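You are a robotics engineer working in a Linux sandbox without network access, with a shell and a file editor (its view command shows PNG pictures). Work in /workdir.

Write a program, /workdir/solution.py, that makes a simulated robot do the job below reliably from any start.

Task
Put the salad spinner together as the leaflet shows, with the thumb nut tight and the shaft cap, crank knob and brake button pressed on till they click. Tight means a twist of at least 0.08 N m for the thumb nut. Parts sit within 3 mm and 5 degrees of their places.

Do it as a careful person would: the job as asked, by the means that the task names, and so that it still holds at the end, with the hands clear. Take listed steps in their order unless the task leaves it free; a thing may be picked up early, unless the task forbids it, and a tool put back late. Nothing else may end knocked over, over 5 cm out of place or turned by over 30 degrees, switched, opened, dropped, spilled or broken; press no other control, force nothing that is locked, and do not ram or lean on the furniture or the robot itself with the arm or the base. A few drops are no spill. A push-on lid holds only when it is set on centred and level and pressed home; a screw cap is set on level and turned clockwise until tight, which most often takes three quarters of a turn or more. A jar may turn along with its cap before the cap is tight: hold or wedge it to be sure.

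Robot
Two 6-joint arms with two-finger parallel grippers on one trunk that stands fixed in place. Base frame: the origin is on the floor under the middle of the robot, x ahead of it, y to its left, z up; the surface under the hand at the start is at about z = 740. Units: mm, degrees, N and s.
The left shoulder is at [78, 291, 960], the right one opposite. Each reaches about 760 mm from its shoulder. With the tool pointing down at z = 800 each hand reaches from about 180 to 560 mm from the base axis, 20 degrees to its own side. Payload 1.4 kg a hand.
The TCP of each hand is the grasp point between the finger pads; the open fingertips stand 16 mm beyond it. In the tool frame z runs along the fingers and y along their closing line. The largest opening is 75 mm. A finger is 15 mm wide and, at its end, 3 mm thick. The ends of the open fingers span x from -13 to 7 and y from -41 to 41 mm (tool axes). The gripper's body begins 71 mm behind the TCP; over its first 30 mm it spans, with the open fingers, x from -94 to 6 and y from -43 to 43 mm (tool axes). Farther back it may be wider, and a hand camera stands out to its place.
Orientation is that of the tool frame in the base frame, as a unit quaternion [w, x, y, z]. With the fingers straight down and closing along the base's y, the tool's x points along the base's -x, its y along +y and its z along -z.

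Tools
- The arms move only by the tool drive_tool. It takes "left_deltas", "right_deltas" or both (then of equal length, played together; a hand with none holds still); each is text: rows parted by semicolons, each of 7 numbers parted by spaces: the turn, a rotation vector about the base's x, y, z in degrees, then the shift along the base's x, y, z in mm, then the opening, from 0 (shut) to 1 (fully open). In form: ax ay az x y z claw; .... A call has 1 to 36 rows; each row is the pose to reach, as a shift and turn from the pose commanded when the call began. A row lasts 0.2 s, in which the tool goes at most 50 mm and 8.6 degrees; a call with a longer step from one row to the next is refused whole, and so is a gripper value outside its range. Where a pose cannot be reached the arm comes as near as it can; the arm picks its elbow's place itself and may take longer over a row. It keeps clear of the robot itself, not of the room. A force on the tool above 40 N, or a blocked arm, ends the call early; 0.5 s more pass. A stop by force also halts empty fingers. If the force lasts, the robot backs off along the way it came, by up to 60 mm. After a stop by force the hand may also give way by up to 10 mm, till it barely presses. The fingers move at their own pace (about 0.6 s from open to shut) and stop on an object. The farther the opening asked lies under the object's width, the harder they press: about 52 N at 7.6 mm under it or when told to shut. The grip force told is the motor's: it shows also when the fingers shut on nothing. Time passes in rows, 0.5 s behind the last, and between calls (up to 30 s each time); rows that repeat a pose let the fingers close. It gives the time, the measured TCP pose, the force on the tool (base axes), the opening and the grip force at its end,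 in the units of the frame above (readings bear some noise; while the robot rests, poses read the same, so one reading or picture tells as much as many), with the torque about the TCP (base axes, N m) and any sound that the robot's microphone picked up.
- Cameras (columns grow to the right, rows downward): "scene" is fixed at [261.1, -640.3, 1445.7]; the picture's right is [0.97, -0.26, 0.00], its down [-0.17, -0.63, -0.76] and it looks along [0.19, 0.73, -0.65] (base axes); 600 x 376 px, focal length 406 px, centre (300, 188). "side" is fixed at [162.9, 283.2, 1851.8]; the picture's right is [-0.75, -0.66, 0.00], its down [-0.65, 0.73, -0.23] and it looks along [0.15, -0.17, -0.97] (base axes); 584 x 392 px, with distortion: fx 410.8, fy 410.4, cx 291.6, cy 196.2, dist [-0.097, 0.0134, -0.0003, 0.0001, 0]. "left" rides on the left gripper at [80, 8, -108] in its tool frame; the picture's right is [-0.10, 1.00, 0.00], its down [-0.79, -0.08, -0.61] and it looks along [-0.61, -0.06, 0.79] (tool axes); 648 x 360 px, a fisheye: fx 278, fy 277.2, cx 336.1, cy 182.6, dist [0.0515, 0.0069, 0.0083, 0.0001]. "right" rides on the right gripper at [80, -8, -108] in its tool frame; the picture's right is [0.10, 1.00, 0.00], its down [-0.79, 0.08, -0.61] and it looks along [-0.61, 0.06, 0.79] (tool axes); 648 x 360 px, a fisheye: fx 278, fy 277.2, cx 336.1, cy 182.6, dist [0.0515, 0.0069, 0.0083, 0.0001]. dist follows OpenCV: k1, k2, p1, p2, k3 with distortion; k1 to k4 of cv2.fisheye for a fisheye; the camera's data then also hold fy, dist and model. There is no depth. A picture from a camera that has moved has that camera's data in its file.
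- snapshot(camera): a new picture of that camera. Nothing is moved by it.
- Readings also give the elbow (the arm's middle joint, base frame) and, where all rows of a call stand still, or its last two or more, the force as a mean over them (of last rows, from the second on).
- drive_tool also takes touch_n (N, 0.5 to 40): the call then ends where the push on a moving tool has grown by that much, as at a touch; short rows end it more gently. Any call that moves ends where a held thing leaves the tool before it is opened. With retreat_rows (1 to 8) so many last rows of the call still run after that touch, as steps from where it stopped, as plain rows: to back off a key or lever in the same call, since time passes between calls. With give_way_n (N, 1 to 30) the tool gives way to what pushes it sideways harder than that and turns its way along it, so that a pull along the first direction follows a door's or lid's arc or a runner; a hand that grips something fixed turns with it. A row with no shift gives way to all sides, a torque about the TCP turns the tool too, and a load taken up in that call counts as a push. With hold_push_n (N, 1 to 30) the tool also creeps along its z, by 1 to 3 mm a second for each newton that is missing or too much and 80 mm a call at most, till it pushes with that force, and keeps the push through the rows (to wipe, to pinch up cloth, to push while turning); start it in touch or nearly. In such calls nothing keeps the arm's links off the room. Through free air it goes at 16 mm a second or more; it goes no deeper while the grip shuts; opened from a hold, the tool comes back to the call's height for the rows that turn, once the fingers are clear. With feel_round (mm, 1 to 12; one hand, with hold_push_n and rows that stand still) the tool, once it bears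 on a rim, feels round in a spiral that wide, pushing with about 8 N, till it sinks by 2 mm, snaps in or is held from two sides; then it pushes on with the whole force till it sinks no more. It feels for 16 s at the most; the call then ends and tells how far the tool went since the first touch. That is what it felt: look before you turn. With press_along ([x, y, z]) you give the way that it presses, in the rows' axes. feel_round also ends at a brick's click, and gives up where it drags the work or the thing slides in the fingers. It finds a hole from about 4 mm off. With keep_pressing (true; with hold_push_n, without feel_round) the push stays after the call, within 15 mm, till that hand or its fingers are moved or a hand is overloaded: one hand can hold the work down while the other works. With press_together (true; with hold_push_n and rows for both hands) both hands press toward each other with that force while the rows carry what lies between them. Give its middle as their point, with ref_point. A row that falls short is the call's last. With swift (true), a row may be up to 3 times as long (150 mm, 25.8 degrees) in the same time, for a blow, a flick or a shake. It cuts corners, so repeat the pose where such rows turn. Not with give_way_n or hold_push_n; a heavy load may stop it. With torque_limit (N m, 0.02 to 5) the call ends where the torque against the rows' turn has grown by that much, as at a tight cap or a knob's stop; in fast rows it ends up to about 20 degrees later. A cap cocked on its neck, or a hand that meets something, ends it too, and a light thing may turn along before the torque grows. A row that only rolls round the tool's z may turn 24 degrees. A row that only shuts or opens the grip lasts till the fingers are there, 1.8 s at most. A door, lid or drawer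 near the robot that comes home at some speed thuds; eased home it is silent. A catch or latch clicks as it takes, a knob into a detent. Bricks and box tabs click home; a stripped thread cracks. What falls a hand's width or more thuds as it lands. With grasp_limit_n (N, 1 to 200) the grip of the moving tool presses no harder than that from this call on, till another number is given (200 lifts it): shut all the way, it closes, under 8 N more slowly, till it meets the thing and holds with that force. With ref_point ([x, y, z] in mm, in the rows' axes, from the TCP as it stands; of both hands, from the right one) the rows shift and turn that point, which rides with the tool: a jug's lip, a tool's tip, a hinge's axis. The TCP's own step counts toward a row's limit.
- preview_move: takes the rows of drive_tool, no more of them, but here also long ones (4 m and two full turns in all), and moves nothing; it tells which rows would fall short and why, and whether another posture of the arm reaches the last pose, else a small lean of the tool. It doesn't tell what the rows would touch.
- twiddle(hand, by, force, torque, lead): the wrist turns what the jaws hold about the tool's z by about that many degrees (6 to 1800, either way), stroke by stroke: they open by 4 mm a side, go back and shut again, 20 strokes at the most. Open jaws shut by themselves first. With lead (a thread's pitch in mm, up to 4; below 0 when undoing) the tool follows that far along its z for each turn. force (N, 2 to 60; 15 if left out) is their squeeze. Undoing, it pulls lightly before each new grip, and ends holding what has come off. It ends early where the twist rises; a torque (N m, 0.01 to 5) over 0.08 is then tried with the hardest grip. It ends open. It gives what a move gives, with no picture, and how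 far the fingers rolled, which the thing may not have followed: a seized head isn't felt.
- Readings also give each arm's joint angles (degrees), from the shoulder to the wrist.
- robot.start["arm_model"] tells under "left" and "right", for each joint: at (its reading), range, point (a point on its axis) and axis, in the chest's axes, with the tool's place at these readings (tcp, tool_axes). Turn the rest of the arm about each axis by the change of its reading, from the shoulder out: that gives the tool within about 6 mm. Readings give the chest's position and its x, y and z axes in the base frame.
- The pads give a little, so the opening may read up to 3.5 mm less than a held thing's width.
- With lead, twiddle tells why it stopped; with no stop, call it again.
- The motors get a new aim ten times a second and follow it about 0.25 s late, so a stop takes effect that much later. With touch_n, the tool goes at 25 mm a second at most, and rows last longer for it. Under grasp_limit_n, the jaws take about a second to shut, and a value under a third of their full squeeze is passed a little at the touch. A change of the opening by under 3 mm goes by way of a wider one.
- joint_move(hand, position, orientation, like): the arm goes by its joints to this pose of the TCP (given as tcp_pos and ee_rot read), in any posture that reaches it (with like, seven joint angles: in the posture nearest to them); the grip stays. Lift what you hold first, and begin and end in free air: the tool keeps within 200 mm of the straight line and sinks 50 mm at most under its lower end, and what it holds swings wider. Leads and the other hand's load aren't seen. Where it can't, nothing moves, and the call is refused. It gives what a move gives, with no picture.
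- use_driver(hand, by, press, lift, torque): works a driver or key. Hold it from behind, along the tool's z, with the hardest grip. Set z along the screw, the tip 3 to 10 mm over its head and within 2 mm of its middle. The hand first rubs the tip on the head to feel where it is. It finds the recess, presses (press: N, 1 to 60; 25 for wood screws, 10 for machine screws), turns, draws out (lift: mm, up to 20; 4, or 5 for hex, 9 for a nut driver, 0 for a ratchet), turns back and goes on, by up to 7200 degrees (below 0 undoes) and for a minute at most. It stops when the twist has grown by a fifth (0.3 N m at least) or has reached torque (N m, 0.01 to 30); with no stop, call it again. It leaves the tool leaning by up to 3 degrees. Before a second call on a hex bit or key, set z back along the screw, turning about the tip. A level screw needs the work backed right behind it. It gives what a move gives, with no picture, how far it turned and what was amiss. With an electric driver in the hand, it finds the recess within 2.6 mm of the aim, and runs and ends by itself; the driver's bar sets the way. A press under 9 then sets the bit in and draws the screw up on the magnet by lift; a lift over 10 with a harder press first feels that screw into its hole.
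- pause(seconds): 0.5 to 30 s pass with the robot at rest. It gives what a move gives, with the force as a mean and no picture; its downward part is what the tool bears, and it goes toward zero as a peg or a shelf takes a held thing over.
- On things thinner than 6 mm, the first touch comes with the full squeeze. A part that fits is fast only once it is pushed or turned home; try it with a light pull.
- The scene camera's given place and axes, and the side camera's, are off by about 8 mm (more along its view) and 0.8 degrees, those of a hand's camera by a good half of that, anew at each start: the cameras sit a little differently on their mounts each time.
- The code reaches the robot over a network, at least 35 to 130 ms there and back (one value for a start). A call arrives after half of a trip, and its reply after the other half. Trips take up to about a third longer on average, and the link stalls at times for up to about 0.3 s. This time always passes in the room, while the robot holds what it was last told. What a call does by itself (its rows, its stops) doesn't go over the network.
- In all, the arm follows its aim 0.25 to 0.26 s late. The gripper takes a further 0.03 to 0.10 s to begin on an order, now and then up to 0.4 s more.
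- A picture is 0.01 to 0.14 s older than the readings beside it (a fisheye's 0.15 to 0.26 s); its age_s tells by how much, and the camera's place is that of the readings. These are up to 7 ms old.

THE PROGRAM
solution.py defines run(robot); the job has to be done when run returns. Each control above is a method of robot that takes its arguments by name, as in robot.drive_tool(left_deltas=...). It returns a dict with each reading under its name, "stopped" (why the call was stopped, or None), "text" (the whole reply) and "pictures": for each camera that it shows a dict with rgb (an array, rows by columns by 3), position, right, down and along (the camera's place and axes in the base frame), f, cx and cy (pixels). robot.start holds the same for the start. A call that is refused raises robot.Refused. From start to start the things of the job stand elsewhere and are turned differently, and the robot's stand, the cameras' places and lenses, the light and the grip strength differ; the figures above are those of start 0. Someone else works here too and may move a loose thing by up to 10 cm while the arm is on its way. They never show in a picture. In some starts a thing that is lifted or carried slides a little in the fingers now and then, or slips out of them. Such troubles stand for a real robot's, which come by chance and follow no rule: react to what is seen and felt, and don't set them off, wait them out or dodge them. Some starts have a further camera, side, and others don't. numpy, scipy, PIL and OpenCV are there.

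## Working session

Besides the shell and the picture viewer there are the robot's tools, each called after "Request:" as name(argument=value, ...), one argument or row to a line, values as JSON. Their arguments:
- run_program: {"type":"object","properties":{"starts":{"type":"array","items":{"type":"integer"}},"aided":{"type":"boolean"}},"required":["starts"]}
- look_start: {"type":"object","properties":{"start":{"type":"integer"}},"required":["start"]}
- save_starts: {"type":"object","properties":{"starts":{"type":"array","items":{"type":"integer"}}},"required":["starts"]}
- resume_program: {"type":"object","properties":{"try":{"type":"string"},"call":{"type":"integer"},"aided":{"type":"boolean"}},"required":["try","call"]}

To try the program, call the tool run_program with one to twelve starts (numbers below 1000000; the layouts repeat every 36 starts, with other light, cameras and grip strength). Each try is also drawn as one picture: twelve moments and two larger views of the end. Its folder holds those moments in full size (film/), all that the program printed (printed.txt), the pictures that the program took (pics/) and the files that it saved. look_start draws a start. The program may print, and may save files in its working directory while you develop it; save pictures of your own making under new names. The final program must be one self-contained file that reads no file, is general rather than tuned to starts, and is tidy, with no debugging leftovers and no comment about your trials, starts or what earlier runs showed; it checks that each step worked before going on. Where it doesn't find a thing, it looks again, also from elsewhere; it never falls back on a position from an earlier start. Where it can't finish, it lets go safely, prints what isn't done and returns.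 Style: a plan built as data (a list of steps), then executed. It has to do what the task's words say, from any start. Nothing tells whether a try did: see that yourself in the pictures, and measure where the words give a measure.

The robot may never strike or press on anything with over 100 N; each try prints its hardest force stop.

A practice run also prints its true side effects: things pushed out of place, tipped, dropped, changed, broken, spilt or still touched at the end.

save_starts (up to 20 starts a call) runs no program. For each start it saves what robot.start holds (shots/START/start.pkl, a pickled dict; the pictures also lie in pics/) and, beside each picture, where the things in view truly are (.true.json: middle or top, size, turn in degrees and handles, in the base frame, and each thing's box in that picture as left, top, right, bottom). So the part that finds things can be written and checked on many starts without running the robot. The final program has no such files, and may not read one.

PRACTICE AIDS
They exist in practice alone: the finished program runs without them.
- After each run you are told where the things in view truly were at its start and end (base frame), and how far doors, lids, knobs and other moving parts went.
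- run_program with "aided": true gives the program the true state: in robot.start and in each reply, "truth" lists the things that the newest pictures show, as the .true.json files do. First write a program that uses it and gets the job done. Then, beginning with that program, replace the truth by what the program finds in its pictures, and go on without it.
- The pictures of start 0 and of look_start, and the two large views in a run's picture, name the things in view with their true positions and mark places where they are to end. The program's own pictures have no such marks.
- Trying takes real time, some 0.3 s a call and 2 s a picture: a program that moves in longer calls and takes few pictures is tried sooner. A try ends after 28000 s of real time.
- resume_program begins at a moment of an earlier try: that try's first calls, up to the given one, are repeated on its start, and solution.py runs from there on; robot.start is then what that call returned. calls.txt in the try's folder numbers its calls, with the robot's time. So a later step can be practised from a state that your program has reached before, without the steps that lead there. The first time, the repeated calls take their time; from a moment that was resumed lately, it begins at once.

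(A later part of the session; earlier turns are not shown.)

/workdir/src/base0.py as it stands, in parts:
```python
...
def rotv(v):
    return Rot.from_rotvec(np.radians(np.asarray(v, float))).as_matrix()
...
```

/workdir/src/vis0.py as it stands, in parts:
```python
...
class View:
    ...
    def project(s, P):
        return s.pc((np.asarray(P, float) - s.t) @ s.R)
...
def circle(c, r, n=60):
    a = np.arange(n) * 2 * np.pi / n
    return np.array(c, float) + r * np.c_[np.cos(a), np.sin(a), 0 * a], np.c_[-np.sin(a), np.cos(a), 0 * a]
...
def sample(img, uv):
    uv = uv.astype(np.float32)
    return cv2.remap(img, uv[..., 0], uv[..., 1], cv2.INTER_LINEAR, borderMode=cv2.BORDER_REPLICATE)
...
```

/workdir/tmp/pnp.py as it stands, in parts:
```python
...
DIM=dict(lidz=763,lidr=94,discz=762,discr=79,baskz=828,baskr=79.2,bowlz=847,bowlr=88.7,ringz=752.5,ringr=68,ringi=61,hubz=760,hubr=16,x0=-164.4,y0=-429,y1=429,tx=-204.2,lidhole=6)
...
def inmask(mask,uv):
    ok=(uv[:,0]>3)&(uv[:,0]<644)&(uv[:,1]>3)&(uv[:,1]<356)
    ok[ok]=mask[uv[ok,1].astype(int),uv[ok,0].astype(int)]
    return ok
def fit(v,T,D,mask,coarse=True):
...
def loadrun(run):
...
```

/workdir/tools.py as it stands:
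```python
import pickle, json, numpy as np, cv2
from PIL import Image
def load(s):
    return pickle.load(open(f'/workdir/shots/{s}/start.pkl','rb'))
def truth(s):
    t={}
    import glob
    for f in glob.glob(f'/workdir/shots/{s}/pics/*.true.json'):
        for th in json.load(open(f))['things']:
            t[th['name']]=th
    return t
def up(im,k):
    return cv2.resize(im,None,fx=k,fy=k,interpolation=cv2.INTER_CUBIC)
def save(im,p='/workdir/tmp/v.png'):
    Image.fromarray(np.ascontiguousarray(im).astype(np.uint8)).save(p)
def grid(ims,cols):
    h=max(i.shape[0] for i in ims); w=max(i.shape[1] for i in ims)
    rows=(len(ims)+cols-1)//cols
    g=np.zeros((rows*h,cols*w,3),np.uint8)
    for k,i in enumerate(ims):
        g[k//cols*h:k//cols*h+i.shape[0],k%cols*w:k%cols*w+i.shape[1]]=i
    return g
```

Request:
run_program(
  starts=[38,39,40,47,56,64,46,68],
  aided=true,
)

```text
start 38: the program ran to its end; ended at 131 s after 79 calls; force stops 0; side effects: none; picture: runs/020_start38/film.png
truly, at the start (base frame, mm): spinner basket middle [507.0, 217.0, 790.0], turned -90.0 degrees; drive disc middle [427.0, 424.0, 773.0], turned -18.0 degrees; spinner lid middle [487.0, -223.0, 773.0], turned -90.0 degrees; small gear middle [392.0, 199.0, 758.0], turned 113.0 degrees; crank wheel middle [293.0, -106.0, 764.0], turned 69.0 degrees; shaft cap middle [253.0, 235.0, 748.0], turned -28.0 degrees; thumb nut middle [258.0, -294.0, 752.0], turned 88.0 degrees; crank knob middle [419.0, -349.0, 768.0], turned 73.0 degrees; brake button middle [266.0, -17.0, 747.0], turned -17.0 degrees; spinner bowl middle [492.0, 12.0, 799.0], turned -90.0 degrees; spinner board middle [447.0, 12.0, 759.0], turned -90.0 degrees
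truly, at the end (base frame, mm): spinner basket middle [508.0, 217.0, 790.0], turned -90.0 degrees; drive disc middle [427.0, 424.0, 773.0], turned -18.0 degrees; spinner lid middle [487.0, -223.0, 773.0], turned -90.0 degrees; small gear middle [392.0, 199.0, 758.0], turned 113.0 degrees; crank wheel middle [293.0, -106.0, 764.0], turned 69.0 degrees; shaft cap middle [253.0, 235.0, 748.0], turned -28.0 degrees; thumb nut middle [258.0, -294.0, 752.0], turned 88.0 degrees; crank knob middle [419.0, -349.0, 768.0], turned 73.0 degrees; brake button middle [266.0, -17.0, 747.0], turned -17.0 degrees; green napkin middle [400.0, 683.0, 760.0], its own corners [[421.0, 668.0, 740.0], [383.0, 562.0, 741.0], [446.0, 643.0, 751.0], [382.0, 827.0, 741.0]], 18% lying open

start 39: the program ran to its end; ended at 136 s after 79 calls; force stops 0; side effects: none; picture: runs/020_start39/film.png
truly, at the start (base frame, mm): spinner basket middle [507.0, 217.0, 790.0], turned -90.0 degrees; drive disc middle [427.0, 424.0, 773.0], turned -33.0 degrees; spinner lid middle [487.0, -223.0, 773.0], turned -90.0 degrees; small gear middle [269.0, 115.0, 755.0], turned 100.0 degrees; crank wheel middle [278.0, -255.0, 763.0], turned 160.0 degrees; shaft cap middle [347.0, 275.0, 760.0], turned -62.0 degrees; thumb nut middle [344.0, -50.0, 760.0], turned -24.0 degrees; crank knob middle [292.0, -183.0, 768.0], turned -104.0 degrees; brake button middle [306.0, -130.0, 759.0], turned 36.0 degrees; spinner bowl middle [492.0, 12.0, 799.0], turned -90.0 degrees; spinner board middle [447.0, 12.0, 759.0], turned -90.0 degrees
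truly, at the end (base frame, mm): spinner basket middle [507.0, 217.0, 790.0], turned -90.0 degrees; drive disc middle [427.0, 424.0, 773.0], turned -33.0 degrees; spinner lid middle [487.0, -223.0, 773.0], turned -90.0 degrees; small gear middle [269.0, 115.0, 755.0], turned 100.0 degrees; crank wheel middle [278.0, -255.0, 763.0], turned 160.0 degrees; shaft cap middle [347.0, 275.0, 760.0], turned -62.0 degrees; thumb nut middle [344.0, -50.0, 760.0], turned -24.0 degrees; crank knob middle [292.0, -183.0, 768.0], turned -104.0 degrees; brake button middle [306.0, -130.0, 759.0], turned 36.0 degrees; green napkin middle [400.0, 683.0, 760.0], its own corners [[421.0, 668.0, 740.0], [383.0, 562.0, 741.0], [446.0, 643.0, 751.0], [382.0, 827.0, 741.0]], 18% lying open

start 40: the program ran to its end; ended at 131 s after 79 calls; force stops 0; side effects: none; picture: runs/020_start40/film.png
truly, at the start (base frame, mm): spinner basket middle [507.0, 217.0, 790.0], turned -90.0 degrees; drive disc middle [445.0, 397.0, 773.0], turned 0.0 degrees; spinner lid middle [407.0, -422.0, 773.0], turned -176.0 degrees; small gear middle [275.0, 228.0, 754.0], turned -122.0 degrees; crank wheel middle [292.0, -40.0, 764.0], turned 114.0 degrees; shaft cap middle [398.0, 237.0, 760.0], turned 107.0 degrees; thumb nut middle [296.0, -209.0, 760.0], turned 81.0 degrees; crank knob middle [349.0, -147.0, 768.0], turned -4.0 degrees; brake button middle [391.0, 156.0, 759.0], turned 140.0 degrees; spinner bowl middle [492.0, 12.0, 799.0], turned -90.0 degrees; spinner board middle [447.0, 12.0, 759.0], turned -90.0 degrees; green napkin middle [400.0, 683.0, 760.0], its own corners [[421.0, 668.0, 740.0], [383.0, 562.0, 741.0], [446.0, 643.0, 751.0], [382.0, 827.0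, 741.0]], 18% lying open
truly, at the end (base frame, mm): spinner basket middle [516.0, 222.0, 790.0], turned -91.0 degrees; drive disc middle [445.0, 397.0, 773.0], turned 0.0 degrees; spinner lid middle [407.0, -422.0, 773.0], turned -176.0 degrees; small gear middle [275.0, 228.0, 754.0], turned -122.0 degrees; crank wheel middle [292.0, -40.0, 764.0], turned 114.0 degrees; shaft cap middle [398.0, 237.0, 760.0], turned 107.0 degrees; thumb nut middle [296.0, -209.0, 760.0], turned 81.0 degrees; crank knob middle [349.0, -147.0, 768.0], turned -4.0 degrees; brake button middle [391.0, 156.0, 759.0], turned 140.0 degrees; green napkin middle [400.0, 683.0, 760.0], its own corners [[421.0, 668.0, 740.0], [383.0, 562.0, 741.0], [446.0, 643.0, 751.0], [382.0, 827.0, 741.0]], 18% lying open

start 47: the program ran to its end; ended at 136 s after 78 calls; force stops 0; side effects: none; picture: runs/020_start47/film.png
truly, at the start (base frame, mm): spinner basket middle [557.0, 317.0, 790.0], turned -90.0 degrees; drive disc middle [418.0, 519.0, 773.0], turned 33.0 degrees; spinner lid middle [548.0, -198.0, 773.0], turned -69.0 degrees; small gear middle [443.0, 267.0, 758.0], turned 75.0 degrees; crank wheel middle [368.0, 68.0, 764.0], turned 20.0 degrees; shaft cap middle [314.0, 239.0, 750.0], turned -90.0 degrees; thumb nut middle [385.0, -101.0, 760.0], turned -20.0 degrees; crank knob middle [357.0, -287.0, 768.0], turned -90.0 degrees; brake button middle [386.0, 162.0, 759.0], turned -90.0 degrees; spinner bowl middle [542.0, 112.0, 799.0], turned -90.0 degrees; spinner board middle [497.0, 112.0, 759.0], turned -90.0 degrees
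truly, at the end (base frame, mm): spinner basket middle [557.0, 317.0, 790.0], turned -90.0 degrees; drive disc middle [418.0, 519.0, 773.0], turned 33.0 degrees; spinner lid middle [548.0, -198.0, 773.0], turned -69.0 degrees; small gear middle [443.0, 267.0, 758.0], turned 75.0 degrees; crank wheel middle [368.0, 68.0, 764.0], turned 20.0 degrees; shaft cap middle [314.0, 239.0, 750.0], turned -90.0 degrees; thumb nut middle [385.0, -101.0, 760.0], turned -20.0 degrees; crank knob middle [357.0, -287.0, 768.0], turned -90.0 degrees; brake button middle [386.0, 162.0, 759.0], turned -90.0 degrees; green napkin middle [450.0, 783.0, 760.0], its own corners [[471.0, 768.0, 740.0], [433.0, 662.0, 741.0], [496.0, 743.0, 751.0], [432.0, 926.0, 741.0]], 18% lying open

start 56: the program ran to its end; ended at 129 s after 78 calls; force stops 0; side effects: none; picture: runs/020_start56/film.png
truly, at the start (base frame, mm): spinner basket middle [557.0, 217.0, 790.0], turned -90.0 degrees; drive disc middle [419.0, 354.0, 773.0], turned -90.0 degrees; spinner lid middle [537.0, -223.0, 773.0], turned -90.0 degrees; small gear middle [386.0, -48.0, 758.0], turned 36.0 degrees; crank wheel middle [411.0, -442.0, 759.0], turned 81.0 degrees; shaft cap middle [315.0, 247.0, 748.0], turned -117.0 degrees; thumb nut middle [298.0, -414.0, 748.0], turned 144.0 degrees; crank knob middle [348.0, -180.0, 768.0], turned -43.0 degrees; brake button middle [373.0, 236.0, 759.0], turned -137.0 degrees; green napkin middle [450.0, 683.0, 760.0], its own corners [[471.0, 668.0, 740.0], [433.0, 562.0, 741.0], [496.0, 643.0, 751.0], [432.0, 826.0, 741.0]], 18% lying open; spinner bowl middle [542.0, 12.0, 799.0], turned -90.0 degrees; spinner board middle [497.0, 12.0, 759.0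], turned -90.0 degrees
truly, at the end (base frame, mm): spinner basket middle [557.0, 217.0, 790.0], turned -90.0 degrees; drive disc middle [419.0, 354.0, 773.0], turned -90.0 degrees; spinner lid middle [537.0, -223.0, 773.0], turned -90.0 degrees; small gear middle [386.0, -48.0, 758.0], turned 36.0 degrees; crank wheel middle [411.0, -442.0, 759.0], turned 81.0 degrees; shaft cap middle [315.0, 247.0, 748.0], turned -117.0 degrees; thumb nut middle [298.0, -414.0, 748.0], turned 144.0 degrees; crank knob middle [363.0, -87.0, 768.0], turned -40.0 degrees; brake button middle [373.0, 236.0, 759.0], turned -137.0 degrees; green napkin middle [450.0, 683.0, 760.0], its own corners [[471.0, 668.0, 740.0], [433.0, 562.0, 741.0], [496.0, 643.0, 751.0], [432.0, 826.0, 741.0]], 18% lying open

start 64: the program ran to its end; ended at 150 s after 83 calls; force stops 0; side effects: none; picture: runs/020_start64/film.png
truly, at the start (base frame, mm): spinner basket middle [607.0, 217.0, 790.0], turned -90.0 degrees; drive disc middle [426.0, 421.0, 771.0], turned -163.0 degrees; spinner lid middle [589.0, -339.0, 773.0], turned -10.0 degrees; small gear middle [439.0, 77.0, 758.0], turned 83.0 degrees; crank wheel middle [518.0, -124.0, 764.0], turned -91.0 degrees; shaft cap middle [357.0, -127.0, 748.0], turned -55.0 degrees; thumb nut middle [365.0, -190.0, 752.0], turned 79.0 degrees; crank knob middle [421.0, -388.0, 768.0], turned 100.0 degrees; brake button middle [343.0, 64.0, 747.0], turned 64.0 degrees; spinner board middle [547.0, 12.0, 759.0], turned -90.0 degrees; spinner bowl middle [592.0, 12.0, 799.0], turned -90.0 degrees; green napkin middle [500.0, 683.0, 760.0], its own corners [[521.0, 668.0, 740.0], [483.0, 562.0, 741.0], [546.0, 643.0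, 751.0], [482.0, 826.0, 741.0]], 18% lying open
truly, at the end (base frame, mm): spinner basket middle [607.0, 217.0, 790.0], turned -90.0 degrees; drive disc middle [426.0, 421.0, 771.0], turned -163.0 degrees; spinner lid middle [589.0, -339.0, 773.0], turned -10.0 degrees; small gear middle [439.0, 77.0, 758.0], turned 83.0 degrees; crank wheel middle [518.0, -124.0, 764.0], turned -91.0 degrees; shaft cap middle [357.0, -127.0, 748.0], turned -55.0 degrees; thumb nut middle [365.0, -190.0, 752.0], turned 79.0 degrees; crank knob middle [421.0, -388.0, 768.0], turned 100.0 degrees; brake button middle [343.0, 64.0, 747.0], turned 64.0 degrees; green napkin middle [500.0, 683.0, 760.0], its own corners [[521.0, 668.0, 740.0], [483.0, 562.0, 741.0], [546.0, 643.0, 751.0], [482.0, 826.0, 741.0]], 18% lying open

start 46: the program ran to its end; ended at 136 s after 78 calls; force stops 0; side effects: none; picture: runs/020_start46/film.png
truly, at the start (base frame, mm): spinner basket middle [557.0, 267.0, 790.0], turned -90.0 degrees; drive disc middle [451.0, 470.0, 773.0], turned -159.0 degrees; spinner lid middle [537.0, -173.0, 773.0], turned -90.0 degrees; small gear middle [341.0, 153.0, 758.0], turned 133.0 degrees; crank wheel middle [389.0, -7.0, 764.0], turned -143.0 degrees; shaft cap middle [483.0, -52.0, 760.0], turned -88.0 degrees; thumb nut middle [485.0, -338.0, 760.0], turned 30.0 degrees; crank knob middle [366.0, -388.0, 756.0], turned 57.0 degrees; brake button middle [322.0, 77.0, 753.0], turned -73.0 degrees; green napkin middle [450.0, 733.0, 760.0], its own corners [[471.0, 718.0, 740.0], [433.0, 612.0, 741.0], [496.0, 693.0, 751.0], [432.0, 876.0, 741.0]], 18% lying open; spinner bowl middle [542.0, 62.0, 799.0], turned -90.0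 degrees; spinner board middle [497.0, 62.0, 759.0], turned -90.0 degrees
truly, at the end (base frame, mm): spinner basket middle [557.0, 267.0, 790.0], turned -90.0 degrees; drive disc middle [451.0, 470.0, 773.0], turned -159.0 degrees; spinner lid middle [537.0, -173.0, 773.0], turned -90.0 degrees; small gear middle [341.0, 153.0, 758.0], turned 133.0 degrees; crank wheel middle [397.0, -76.0, 764.0], turned -143.0 degrees; shaft cap middle [483.0, -52.0, 760.0], turned -88.0 degrees; thumb nut middle [485.0, -338.0, 760.0], turned 30.0 degrees; crank knob middle [366.0, -388.0, 756.0], turned 57.0 degrees; brake button middle [322.0, 77.0, 753.0], turned -73.0 degrees; green napkin middle [450.0, 733.0, 760.0], its own corners [[471.0, 718.0, 740.0], [433.0, 612.0, 741.0], [496.0, 693.0, 751.0], [432.0, 876.0, 741.0]], 18% lying open

start 68: the program ran to its end; ended at 151 s after 83 calls; force stops 0; side effects: none; picture: runs/020_start68/film.png
truly, at the start (base frame, mm): spinner basket middle [657.0, 267.0, 790.0], turned -90.0 degrees; drive disc middle [471.0, 437.0, 773.0], turned 177.0 degrees; spinner lid middle [655.0, -208.0, 773.0], turned -52.0 degrees; small gear middle [504.0, 20.0, 758.0], turned 26.0 degrees; crank wheel middle [446.0, -133.0, 764.0], turned 135.0 degrees; shaft cap middle [523.0, 184.0, 760.0], turned 119.0 degrees; thumb nut middle [521.0, -378.0, 752.0], turned 179.0 degrees; crank knob middle [447.0, -354.0, 768.0], turned 172.0 degrees; brake button middle [422.0, 51.0, 753.0], turned 56.0 degrees
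truly, at the end (base frame, mm): spinner basket middle [657.0, 267.0, 790.0], turned -90.0 degrees; drive disc middle [471.0, 437.0, 773.0], turned 177.0 degrees; spinner lid middle [655.0, -208.0, 773.0], turned -52.0 degrees; small gear middle [504.0, 20.0, 758.0], turned 26.0 degrees; crank wheel middle [479.0, -196.0, 764.0], turned 143.0 degrees; shaft cap middle [523.0, 184.0, 760.0], turned 119.0 degrees; thumb nut middle [521.0, -378.0, 752.0], turned 179.0 degrees; crank knob middle [447.0, -354.0, 768.0], turned 172.0 degrees; brake button middle [422.0, 51.0, 753.0], turned 56.0 degrees
```

```bash
cd /workdir && cat > tmp/odd.py <<'EOF'
import sys; sys.path.insert(0,'src')
from vis0 import *
from tools import *
import glob
ims=[]
for s,tag in ((38,'nut'),(56,'nut'),(64,'nut'),(68,'nut'),(39,'gear'),(40,'gear'),(47,'cap'),(64,'button'),(46,'button'),(68,'button'),(38,'knob'),(46,'knob'),(39,'wheel'),(56,'wheel')):
    for f in sorted(glob.glob('runs/020_start%d/s*_%s.pkl'%(s,tag))):
        d=pickle.load(open(f,'rb')); v=View(d['pic']); t=[t for n,t in d['truth'].items() if n.endswith(tag)][0]
        u,w=v.project(t['centre']); r=60 if tag=='wheel' else 42
        im=cv2.getRectSubPix(v.rgb,(2*r,2*r),(float(u),float(w))); im=cv2.resize(im,(230,230),interpolation=cv2.INTER_CUBIC); im=(255*(im/255.)**.7).astype(np.uint8)
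        cv2.putText(im,'%d %s %d'%(s,tag,t['tilt']),(3,14),0,.5,(0,255,255)); ims.append(im)
save(grid(ims,8))
EOF
python tmp/odd.py
```

```text
(no output)
```

View /workdir/tmp/v.png

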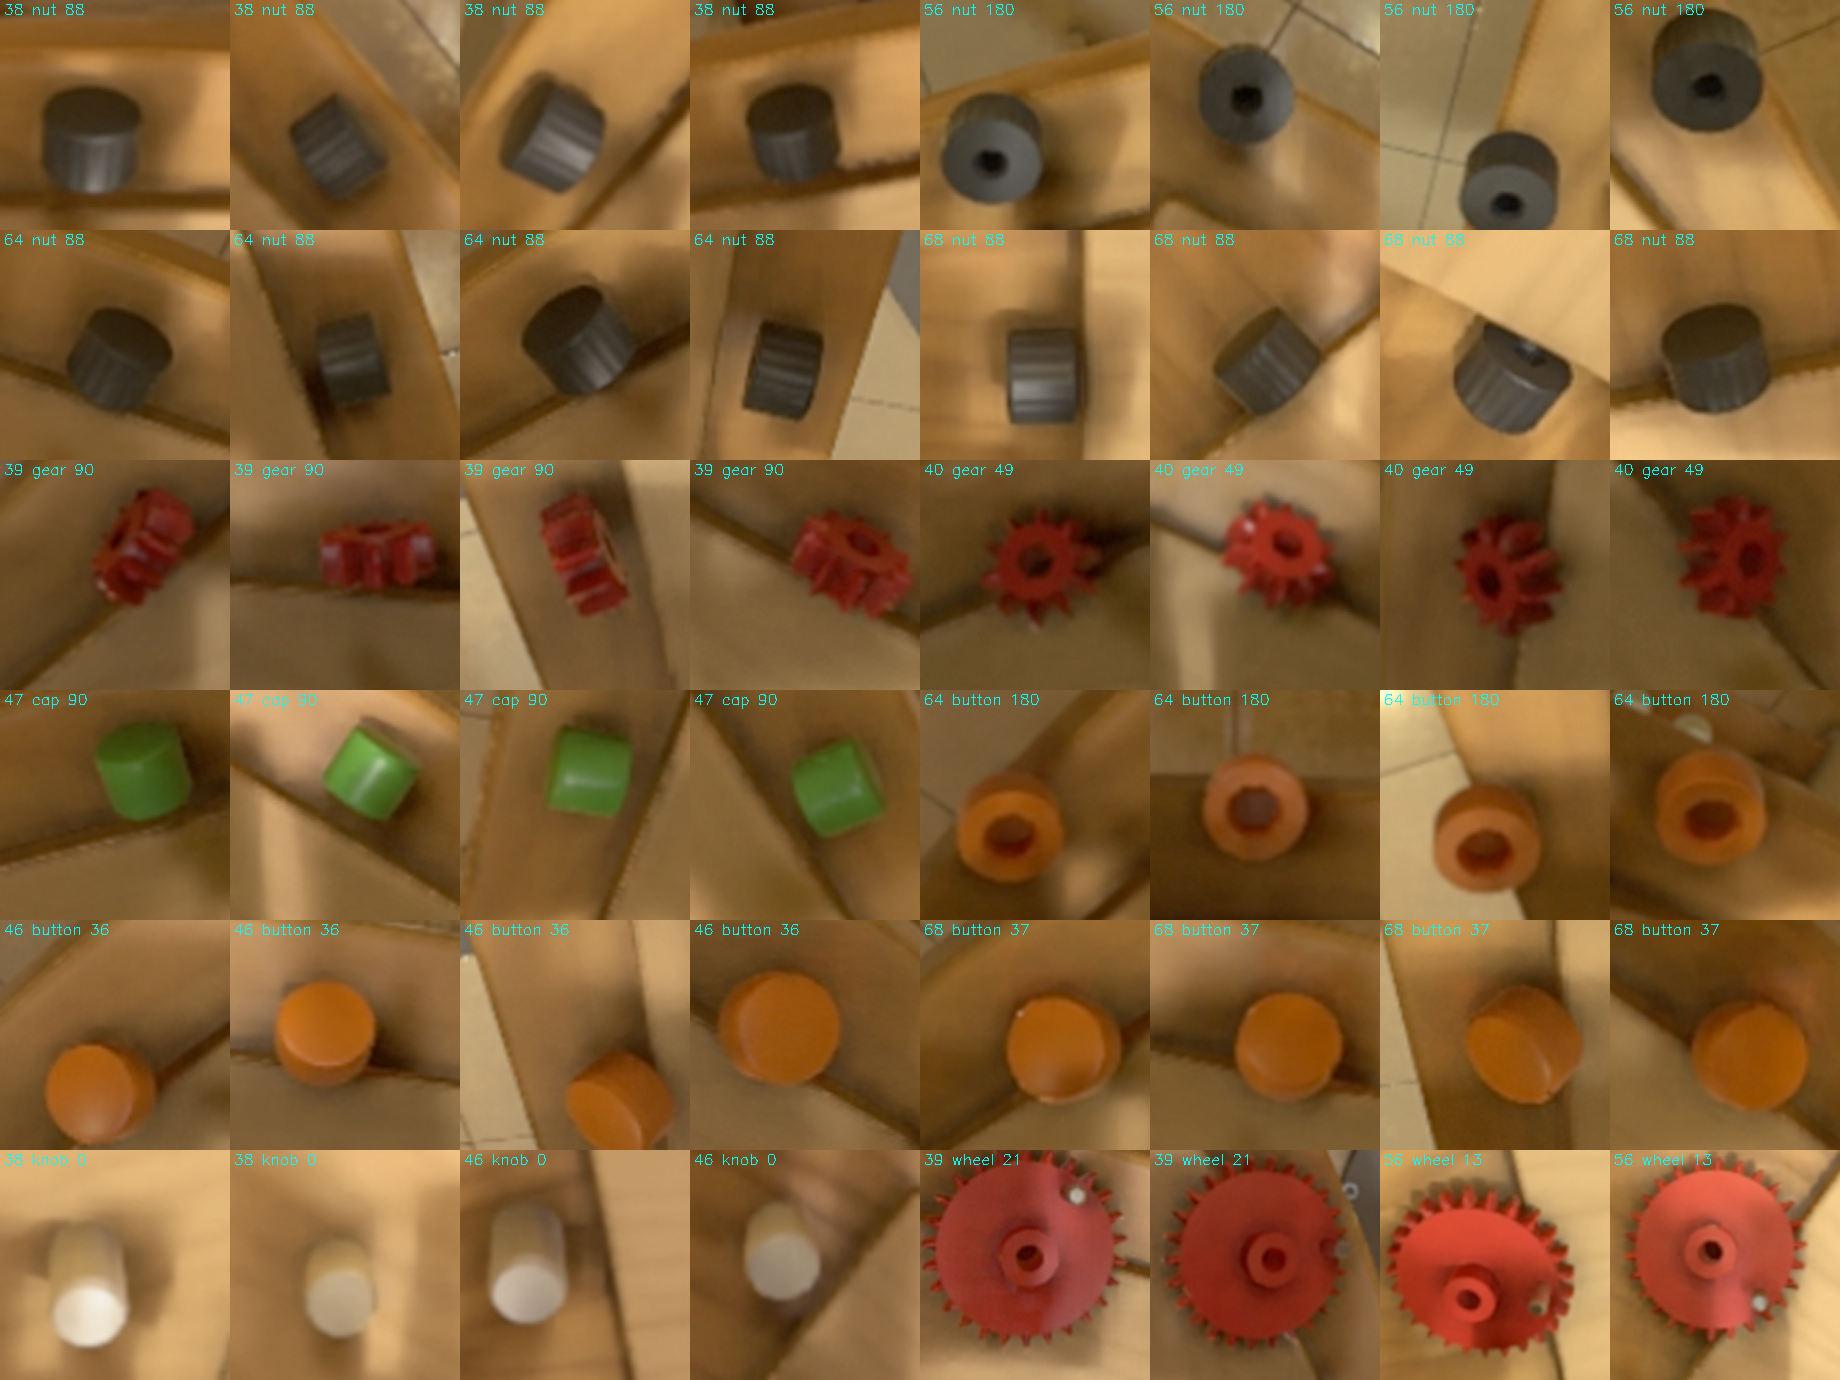

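```bash
cd /workdir
cat > tmp/sv.py <<'EOF'
from tools import *
import glob,sys
ims=[]
for s,idx in ((38,(0,1,2)),(39,(3,4,5)),(47,(6,7,8)),(68,(9,10,11))):
    F=sorted(glob.glob('runs/020_start%d/s*_survey.pkl'%s))
    for i in idx: ims.append(pickle.load(open(F[i],'rb'))['pic']['rgb'])
save(grid(ims,3))
EOF
python tmp/sv.py
```

```text
(no output)
```

View /workdir/tmp/v.png

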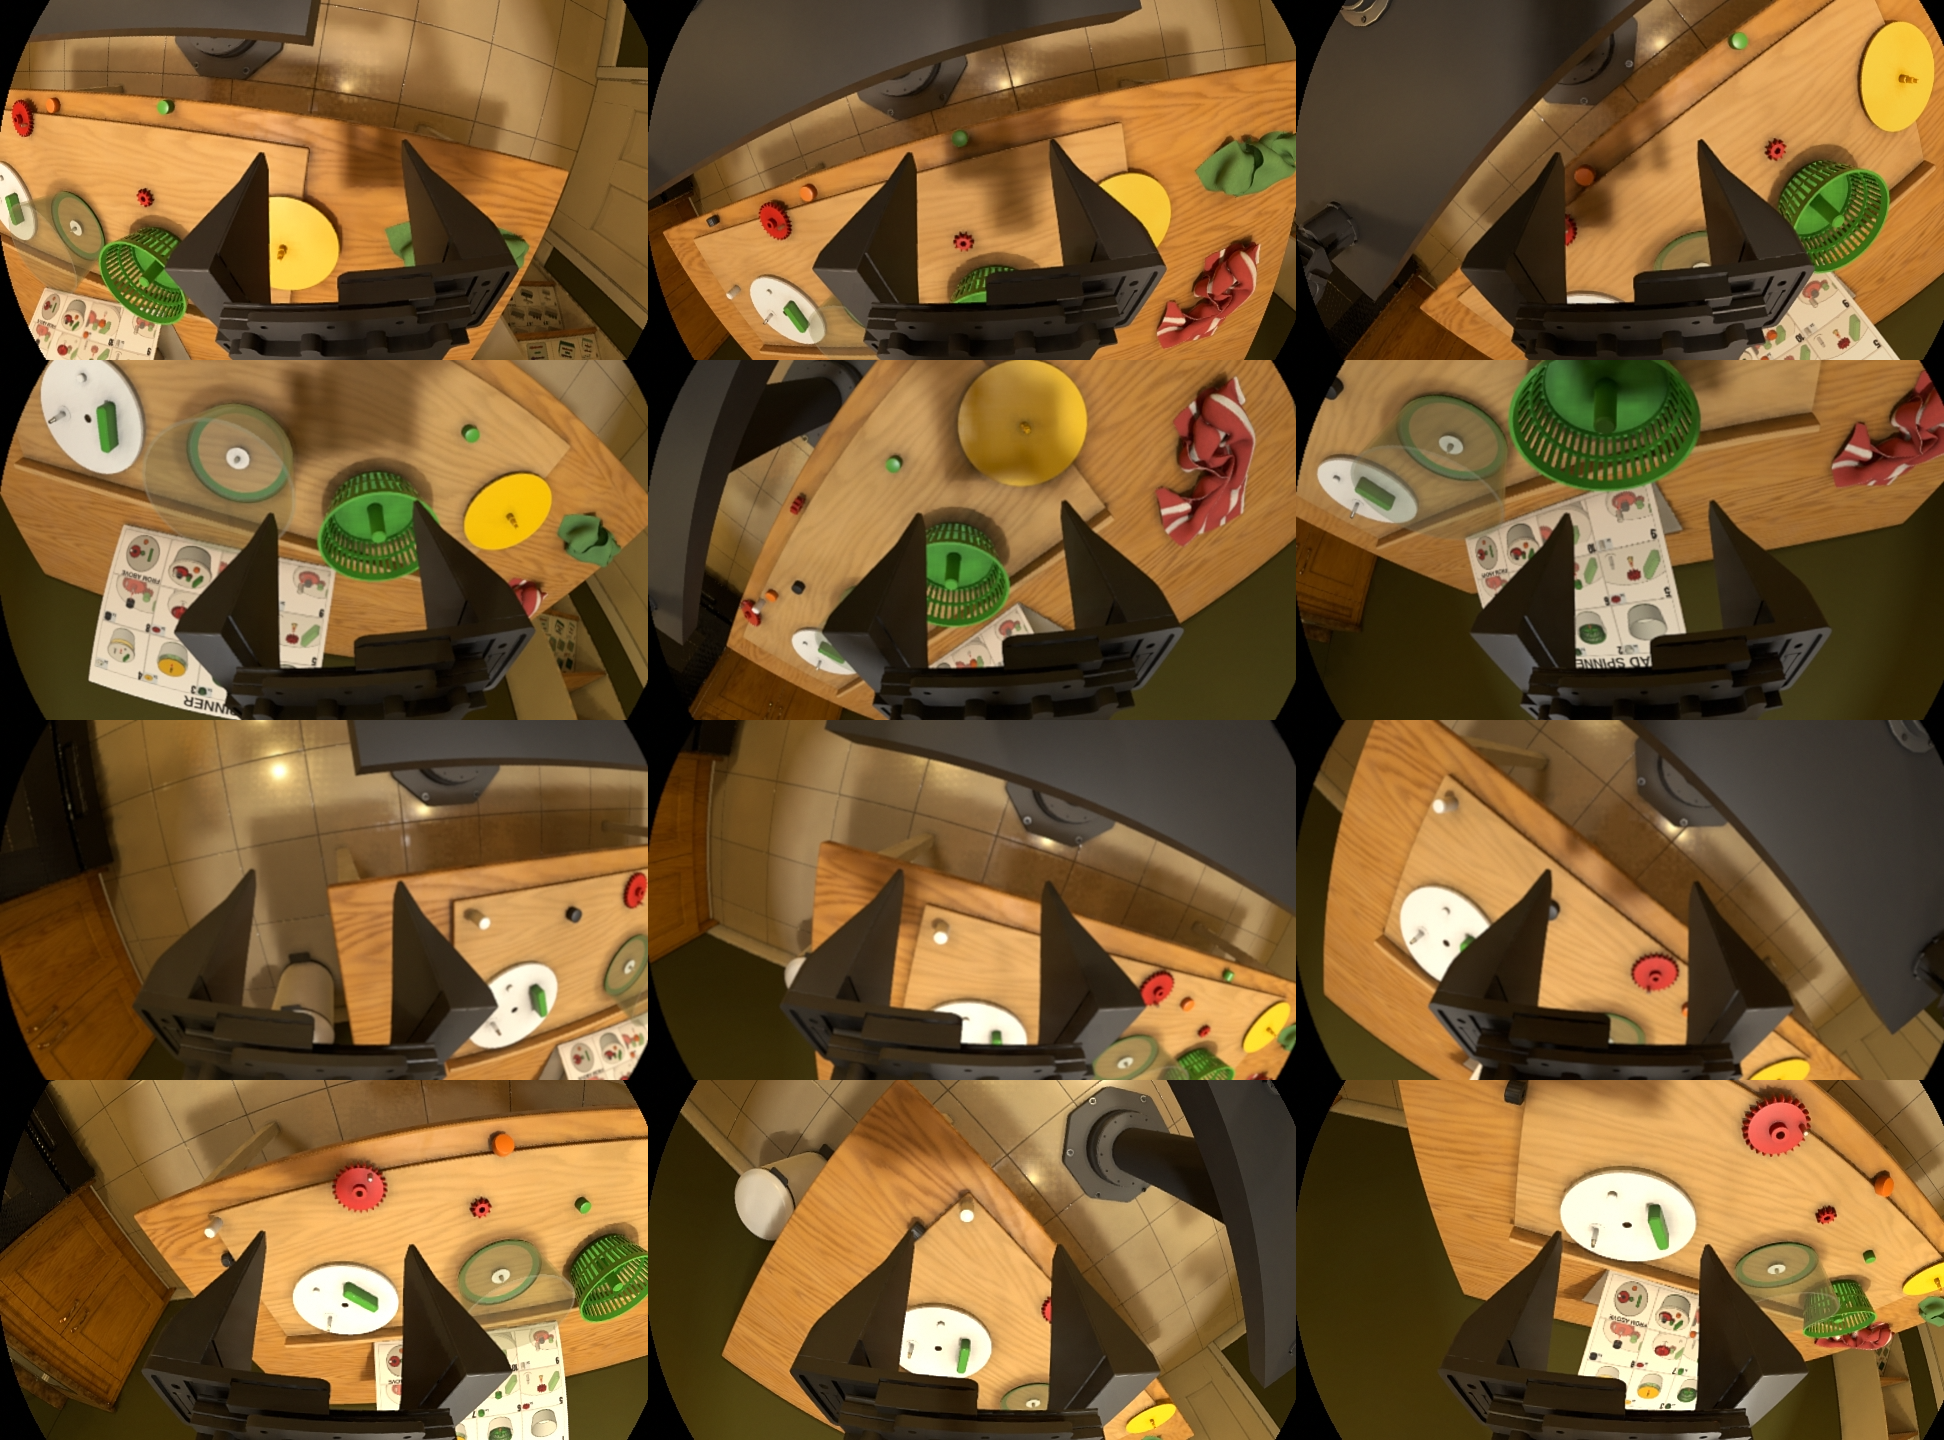

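```bash
cd /workdir && cat > tmp/col.py <<'EOF'
import sys; sys.path.insert(0,'tmp')
from pnp import *
S=[]
for run in sorted(glob.glob('runs/020_*'))+sorted(glob.glob('runs/005_*')):
    V=loadrun(run)
    if '005' in run: V=V[::4]
    for v in V:
        T=v.d['truth']
        try: fit(v,T,DIM,v.mask)
        except Exception as e: continue
        if v.inl<.4*v.tot or v.inl<50: continue
        def get(P):
            uv=v.project(P); k=inmask(v.mask,uv); return sample(v.sm,uv[k][None])[0] if k.any() else np.zeros((0,3))
        b=np.array(T['spinner board']['centre']); G=np.stack(np.meshgrid(np.arange(-150,100,12),np.arange(-420,420,12),[0]),-1).reshape(-1,3)+[b[0],b[1],752]
        for n,t in T.items():
            if 'board' not in n: G=G[np.linalg.norm((G-t['centre'])[:,:2],axis=1)>max(t['size'][:2])*.7+15]
        w=get(G)
        if len(w)<30: continue
        o={'board':w,'table':get(np.array([[b[0]-185,b[1]+y,740] for y in range(-420,420,10)]))}
        for n,r,z in (('spinner lid',75,763),('drive disc',50,762),('spinner basket',30,755),('small gear',7,None),('crank wheel',18,763),('shaft cap',5,None),('thumb nut',6,None),('crank knob',4,None),('brake button',7,None)):
            t=T[n]
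            if t['tilt']>3: continue
            o[n]=get(circle([*t['centre'][:2],z or t['foot_top_z'][1]],r,12)[0])
            if z is None:
                c=np.array(t['centre']); u=v.t-c; u[2]=0; u/=np.linalg.norm(u)
                if (v.t-c)@u>.5*(v.t-c)[2]: o[n+' side']=get(np.array([c+rotv([0,0,a])@u*t['size'][0]/2 for a in(-30,0,30)]))
        o['finger']=v.sm[~v.mask&(np.arange(360)[:,None]>200)&(abs(np.arange(648)-336)<130)][::400]
        S.append((run,v.d['cam'],o))
pickle.dump(S,open('tmp/col.pkl','wb')); print(len(S))
EOF
time python tmp/col.py; cat > tmp/col2.py <<'EOF'
from tools import *
S=pickle.load(open('tmp/col.pkl','rb'))
def f(c): L=np.log(c+8.); return np.c_[L[:,0]-L[:,1],L[:,1]-L[:,2],L.max(1)]
ref={}
for r,h,o in S: ref.setdefault((r,h),[]).append(np.median(f(o['board']),0))
for k in ref: print(k[0][-7:],k[1],np.median(ref[k],0).round(2),np.std(ref[k],0).round(2),len(ref[k]))
A={}
for r,h,o in S:
    m=np.median(f(o['board']),0); m[:2]=np.median(ref[r,h],0)[:2]
    for n,c in o.items(): A.setdefault(n,[]).append(f(c)-m)
col={'board':(150,150,150),'table':(120,80,40),'spinner lid':(255,255,255),'drive disc':(255,255,0),'spinner basket':(0,160,0),'small gear':(255,0,0),'crank wheel':(255,0,120),'shaft cap':(0,255,0),'thumb nut':(0,120,255),'crank knob':(0,255,255),'brake button':(255,140,0),'finger':(80,0,255)}
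im=np.zeros((800,1800,3),np.uint8)
for n,a in A.items():
    a=np.vstack(a); print(n,len(a),np.percentile(a,[5,50,95],axis=0).T.round(2).tolist())
    c=col[n.replace(' side','')]
    for x in a[::max(1,len(a)//(6000 if n=='board' else 1000))]:
        cv2.circle(im,(int(400+x[0]*330),int(500-x[1]*300)),2 if 'side' in n else 1,c,1); cv2.circle(im,(int(1400+x[1]*300),int(200-x[2]*280)),2 if 'side' in n else 1,c,1)
for k in np.arange(-1,1.6,.5): im[:,min(899,int(400+k*330))]|=60; im[min(799,int(500-k*300)),:900]|=60
save(im)
EOF
python tmp/col2.py
```

```text
Traceback (most recent call last):
  File "/workdir/tmp/col.py", line 16, in <module>
    if 'board' not in n: G=G[np.linalg.norm((G-t['centre'])[:,:2],axis=1)>max(t['size'][:2])*.7+15]
                                                                              ~^^^^^^^^
KeyError: 'size'

real	0m2.147s
user	0m1.025s
sys	0m0.409s
Traceback (most recent call last):
  File "/workdir/tmp/col2.py", line 2, in <module>
    S=pickle.load(open('tmp/col.pkl','rb'))
                  ~~~~^^^^^^^^^^^^^^^^^^^^
FileNotFoundError: [Errno 2] No such file or directory: 'tmp/col.pkl'
```

View /workdir/tmp/v.png

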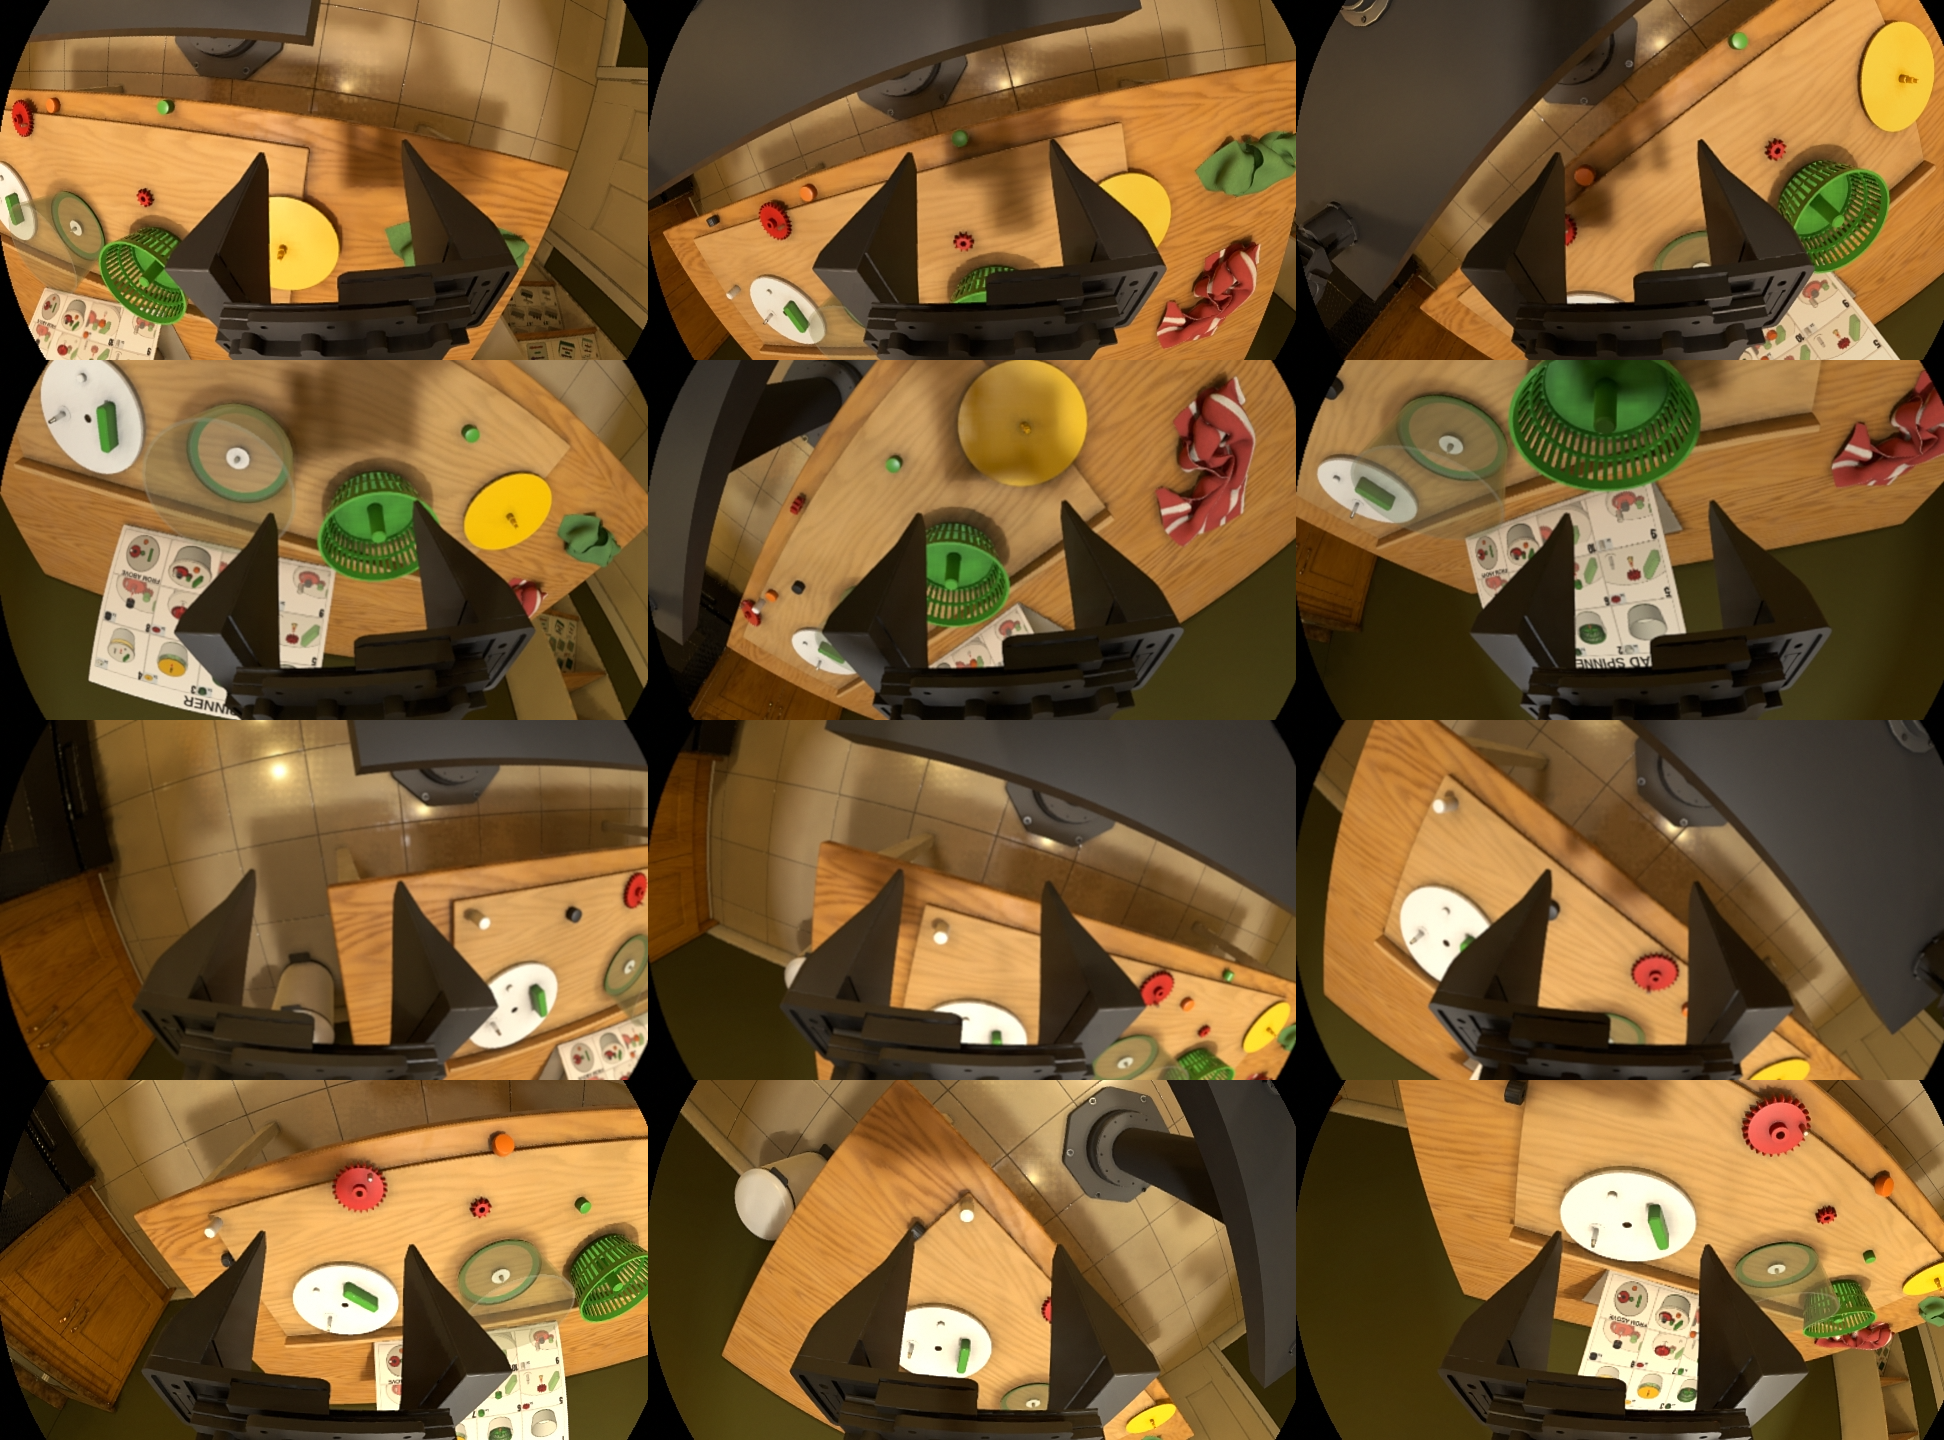

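```bash
cd /workdir && python - <<'EOF'
from tools import *
T=truth(2)
for n in ('thumb nut','spinner lid','spinner board','crank wheel'): print(T[n])
s=open('tmp/col.py').read()
s=s.replace("max(t['size'][:2])*.7+15","(130 if 'spinner' in n or 'disc' in n else 50)").replace("t['size'][0]/2","r*1.9")
open('tmp/col.py','w').write(s)
EOF
time python tmp/col.py && python tmp/col2.py
```

```text
{'name': 'thumb nut', 'centre': [258.0, -294.0, 752.0], 'size': [24.0, 24.0, 16.0], 'yaw': 88.0, 'tilt': 88, 'foot_top_z': [737.0, 767.0], 'box': [-7, 115, 5, 128]}
{'name': 'spinner lid', 'centre': [487.0, -223.0, 773.0], 'size': [188.0, 188.0, 43.0], 'yaw': -90.0, 'tilt': 0, 'foot_top_z': [752.0, 795.0], 'box': [36, 165, 102, 231]}
{'name': 'spinner board', 'centre': [447.0, 12.0, 759.0], 'size': [860.0, 330.0, 38.0], 'yaw': -90.0, 'tilt': 0, 'foot_top_z': [740.0, 778.0], 'box': [-8, 43, 358, 265]}
{'name': 'crank wheel', 'centre': [293.0, -106.0, 764.0], 'size': [69.0, 69.0, 24.0], 'yaw': 69.0, 'tilt': 0, 'foot_top_z': [752.0, 776.0], 'box': [32, 97, 67, 139]}
255
start38 left [0.33 0.58 5.44] [0.   0.01 0.04] 11
start38 right [0.31 0.57 5.42] [0.01 0.01 0.04] 15
start39 left [0.26 0.5  5.24] [0.01 0.01 0.07] 13
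start39 right [0.29 0.51 5.25] [0.01 0.01 0.05] 14
start40 left [0.24 0.53 5.16] [0.02 0.02 0.06] 15
start40 right [0.24 0.51 5.37] [0.   0.01 0.06] 12
start46 left [0.31 0.55 5.25] [0.   0.01 0.03] 11
start46 right [0.33 0.56 5.19] [0.02 0.03 0.16] 15
start47 left [0.31 0.57 5.35] [0.02 0.01 0.04] 18
start47 right [0.28 0.52 5.41] [0.   0.01 0.16] 11
start56 left [0.26 0.57 5.3 ] [0.   0.01 0.04] 10
start56 right [0.24 0.55 5.35] [0.   0.02 0.11] 15
start64 left [0.32 0.63 5.32] [0.02 0.01 0.06] 13
start64 right [0.31 0.6  5.39] [0.   0.01 0.05] 13
start68 left [0.29 0.62 5.29] [0.01 0.01 0.05] 12
start68 right [0.28 0.56 5.5 ] [0.02 0.01 0.19] 12
_start0 left [0.3  0.52 5.09] [0.01 0.01 0.06] 8
_start0 right [0.27 0.52 5.33] [0.   0.01 0.17] 7
_start1 left [0.28 0.52 5.19] [0.   0.   0.07] 8
_start1 right [0.28 0.55 5.27] [0.   0.01 0.05] 7
start18 left [0.31 0.58 5.22] [0.   0.01 0.05] 8
start18 right [0.31 0.56 5.34] [0.   0.01 0.05] 7
board 66060 [[-0.04, -0.0, 0.07], [-0.05, 0.0, 0.11], [-1.08, 0.0, 0.07]]
table 11866 [[0.01, 0.1, 0.23], [-0.04, 0.19, 0.45], [-0.96, -0.07, 0.03]]
spinner lid 1690 [[-0.28, -0.23, -0.08], [-0.47, -0.43, 0.05], [-1.09, 0.15, 0.26]]
drive disc 1057 [[-0.21, -0.04, 0.05], [0.37, 1.37, 2.47], [-0.53, 0.19, 0.29]]
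spinner basket 1719 [[-0.9, -0.68, -0.24], [0.09, 0.48, 1.14], [-1.29, -0.72, -0.23]]
small gear 1525 [[0.01, 0.8, 1.06], [-0.45, -0.2, 0.07], [-1.31, -0.1, 0.08]]
small gear side 354 [[-0.01, 0.56, 1.05], [-0.15, 0.09, 0.36], [-1.48, -0.97, -0.44]]
crank wheel 1701 [[0.12, 0.97, 1.19], [-0.44, -0.22, 0.02], [-1.01, -0.05, 0.11]]
shaft cap 1662 [[-0.86, -0.72, -0.34], [-0.04, 0.42, 0.6], [-1.01, -0.24, -0.02]]
shaft cap side 347 [[-0.55, -0.43, -0.23], [0.49, 0.76, 1.04], [-1.49, -1.18, -0.96]]
crank knob 1753 [[-0.27, -0.21, -0.02], [-0.47, -0.4, -0.05], [-1.35, 0.15, 0.27]]
crank knob side 362 [[-0.13, -0.03, 0.04], [-0.31, -0.12, 0.13], [-1.33, -0.35, -0.17]]
brake button 1347 [[0.13, 0.33, 0.47], [-0.11, 0.44, 0.89], [-0.5, 0.14, 0.24]]
brake button side 306 [[0.11, 0.52, 0.62], [0.08, 0.82, 1.11], [-0.95, -0.65, -0.41]]
finger 14476 [[-0.22, -0.06, 0.07], [-0.45, -0.12, 0.18], [-2.43, -1.53, -0.77]]
thumb nut 1109 [[-0.25, -0.2, -0.02], [-0.48, -0.4, -0.07], [-1.66, -1.12, -0.66]]
thumb nut side 253 [[-0.06, 0.03, 0.12], [-0.21, 0.01, 0.22], [-1.9, -1.66, -1.43]]
real	1m5.598s
user	1m1.713s
sys	0m2.406s
```

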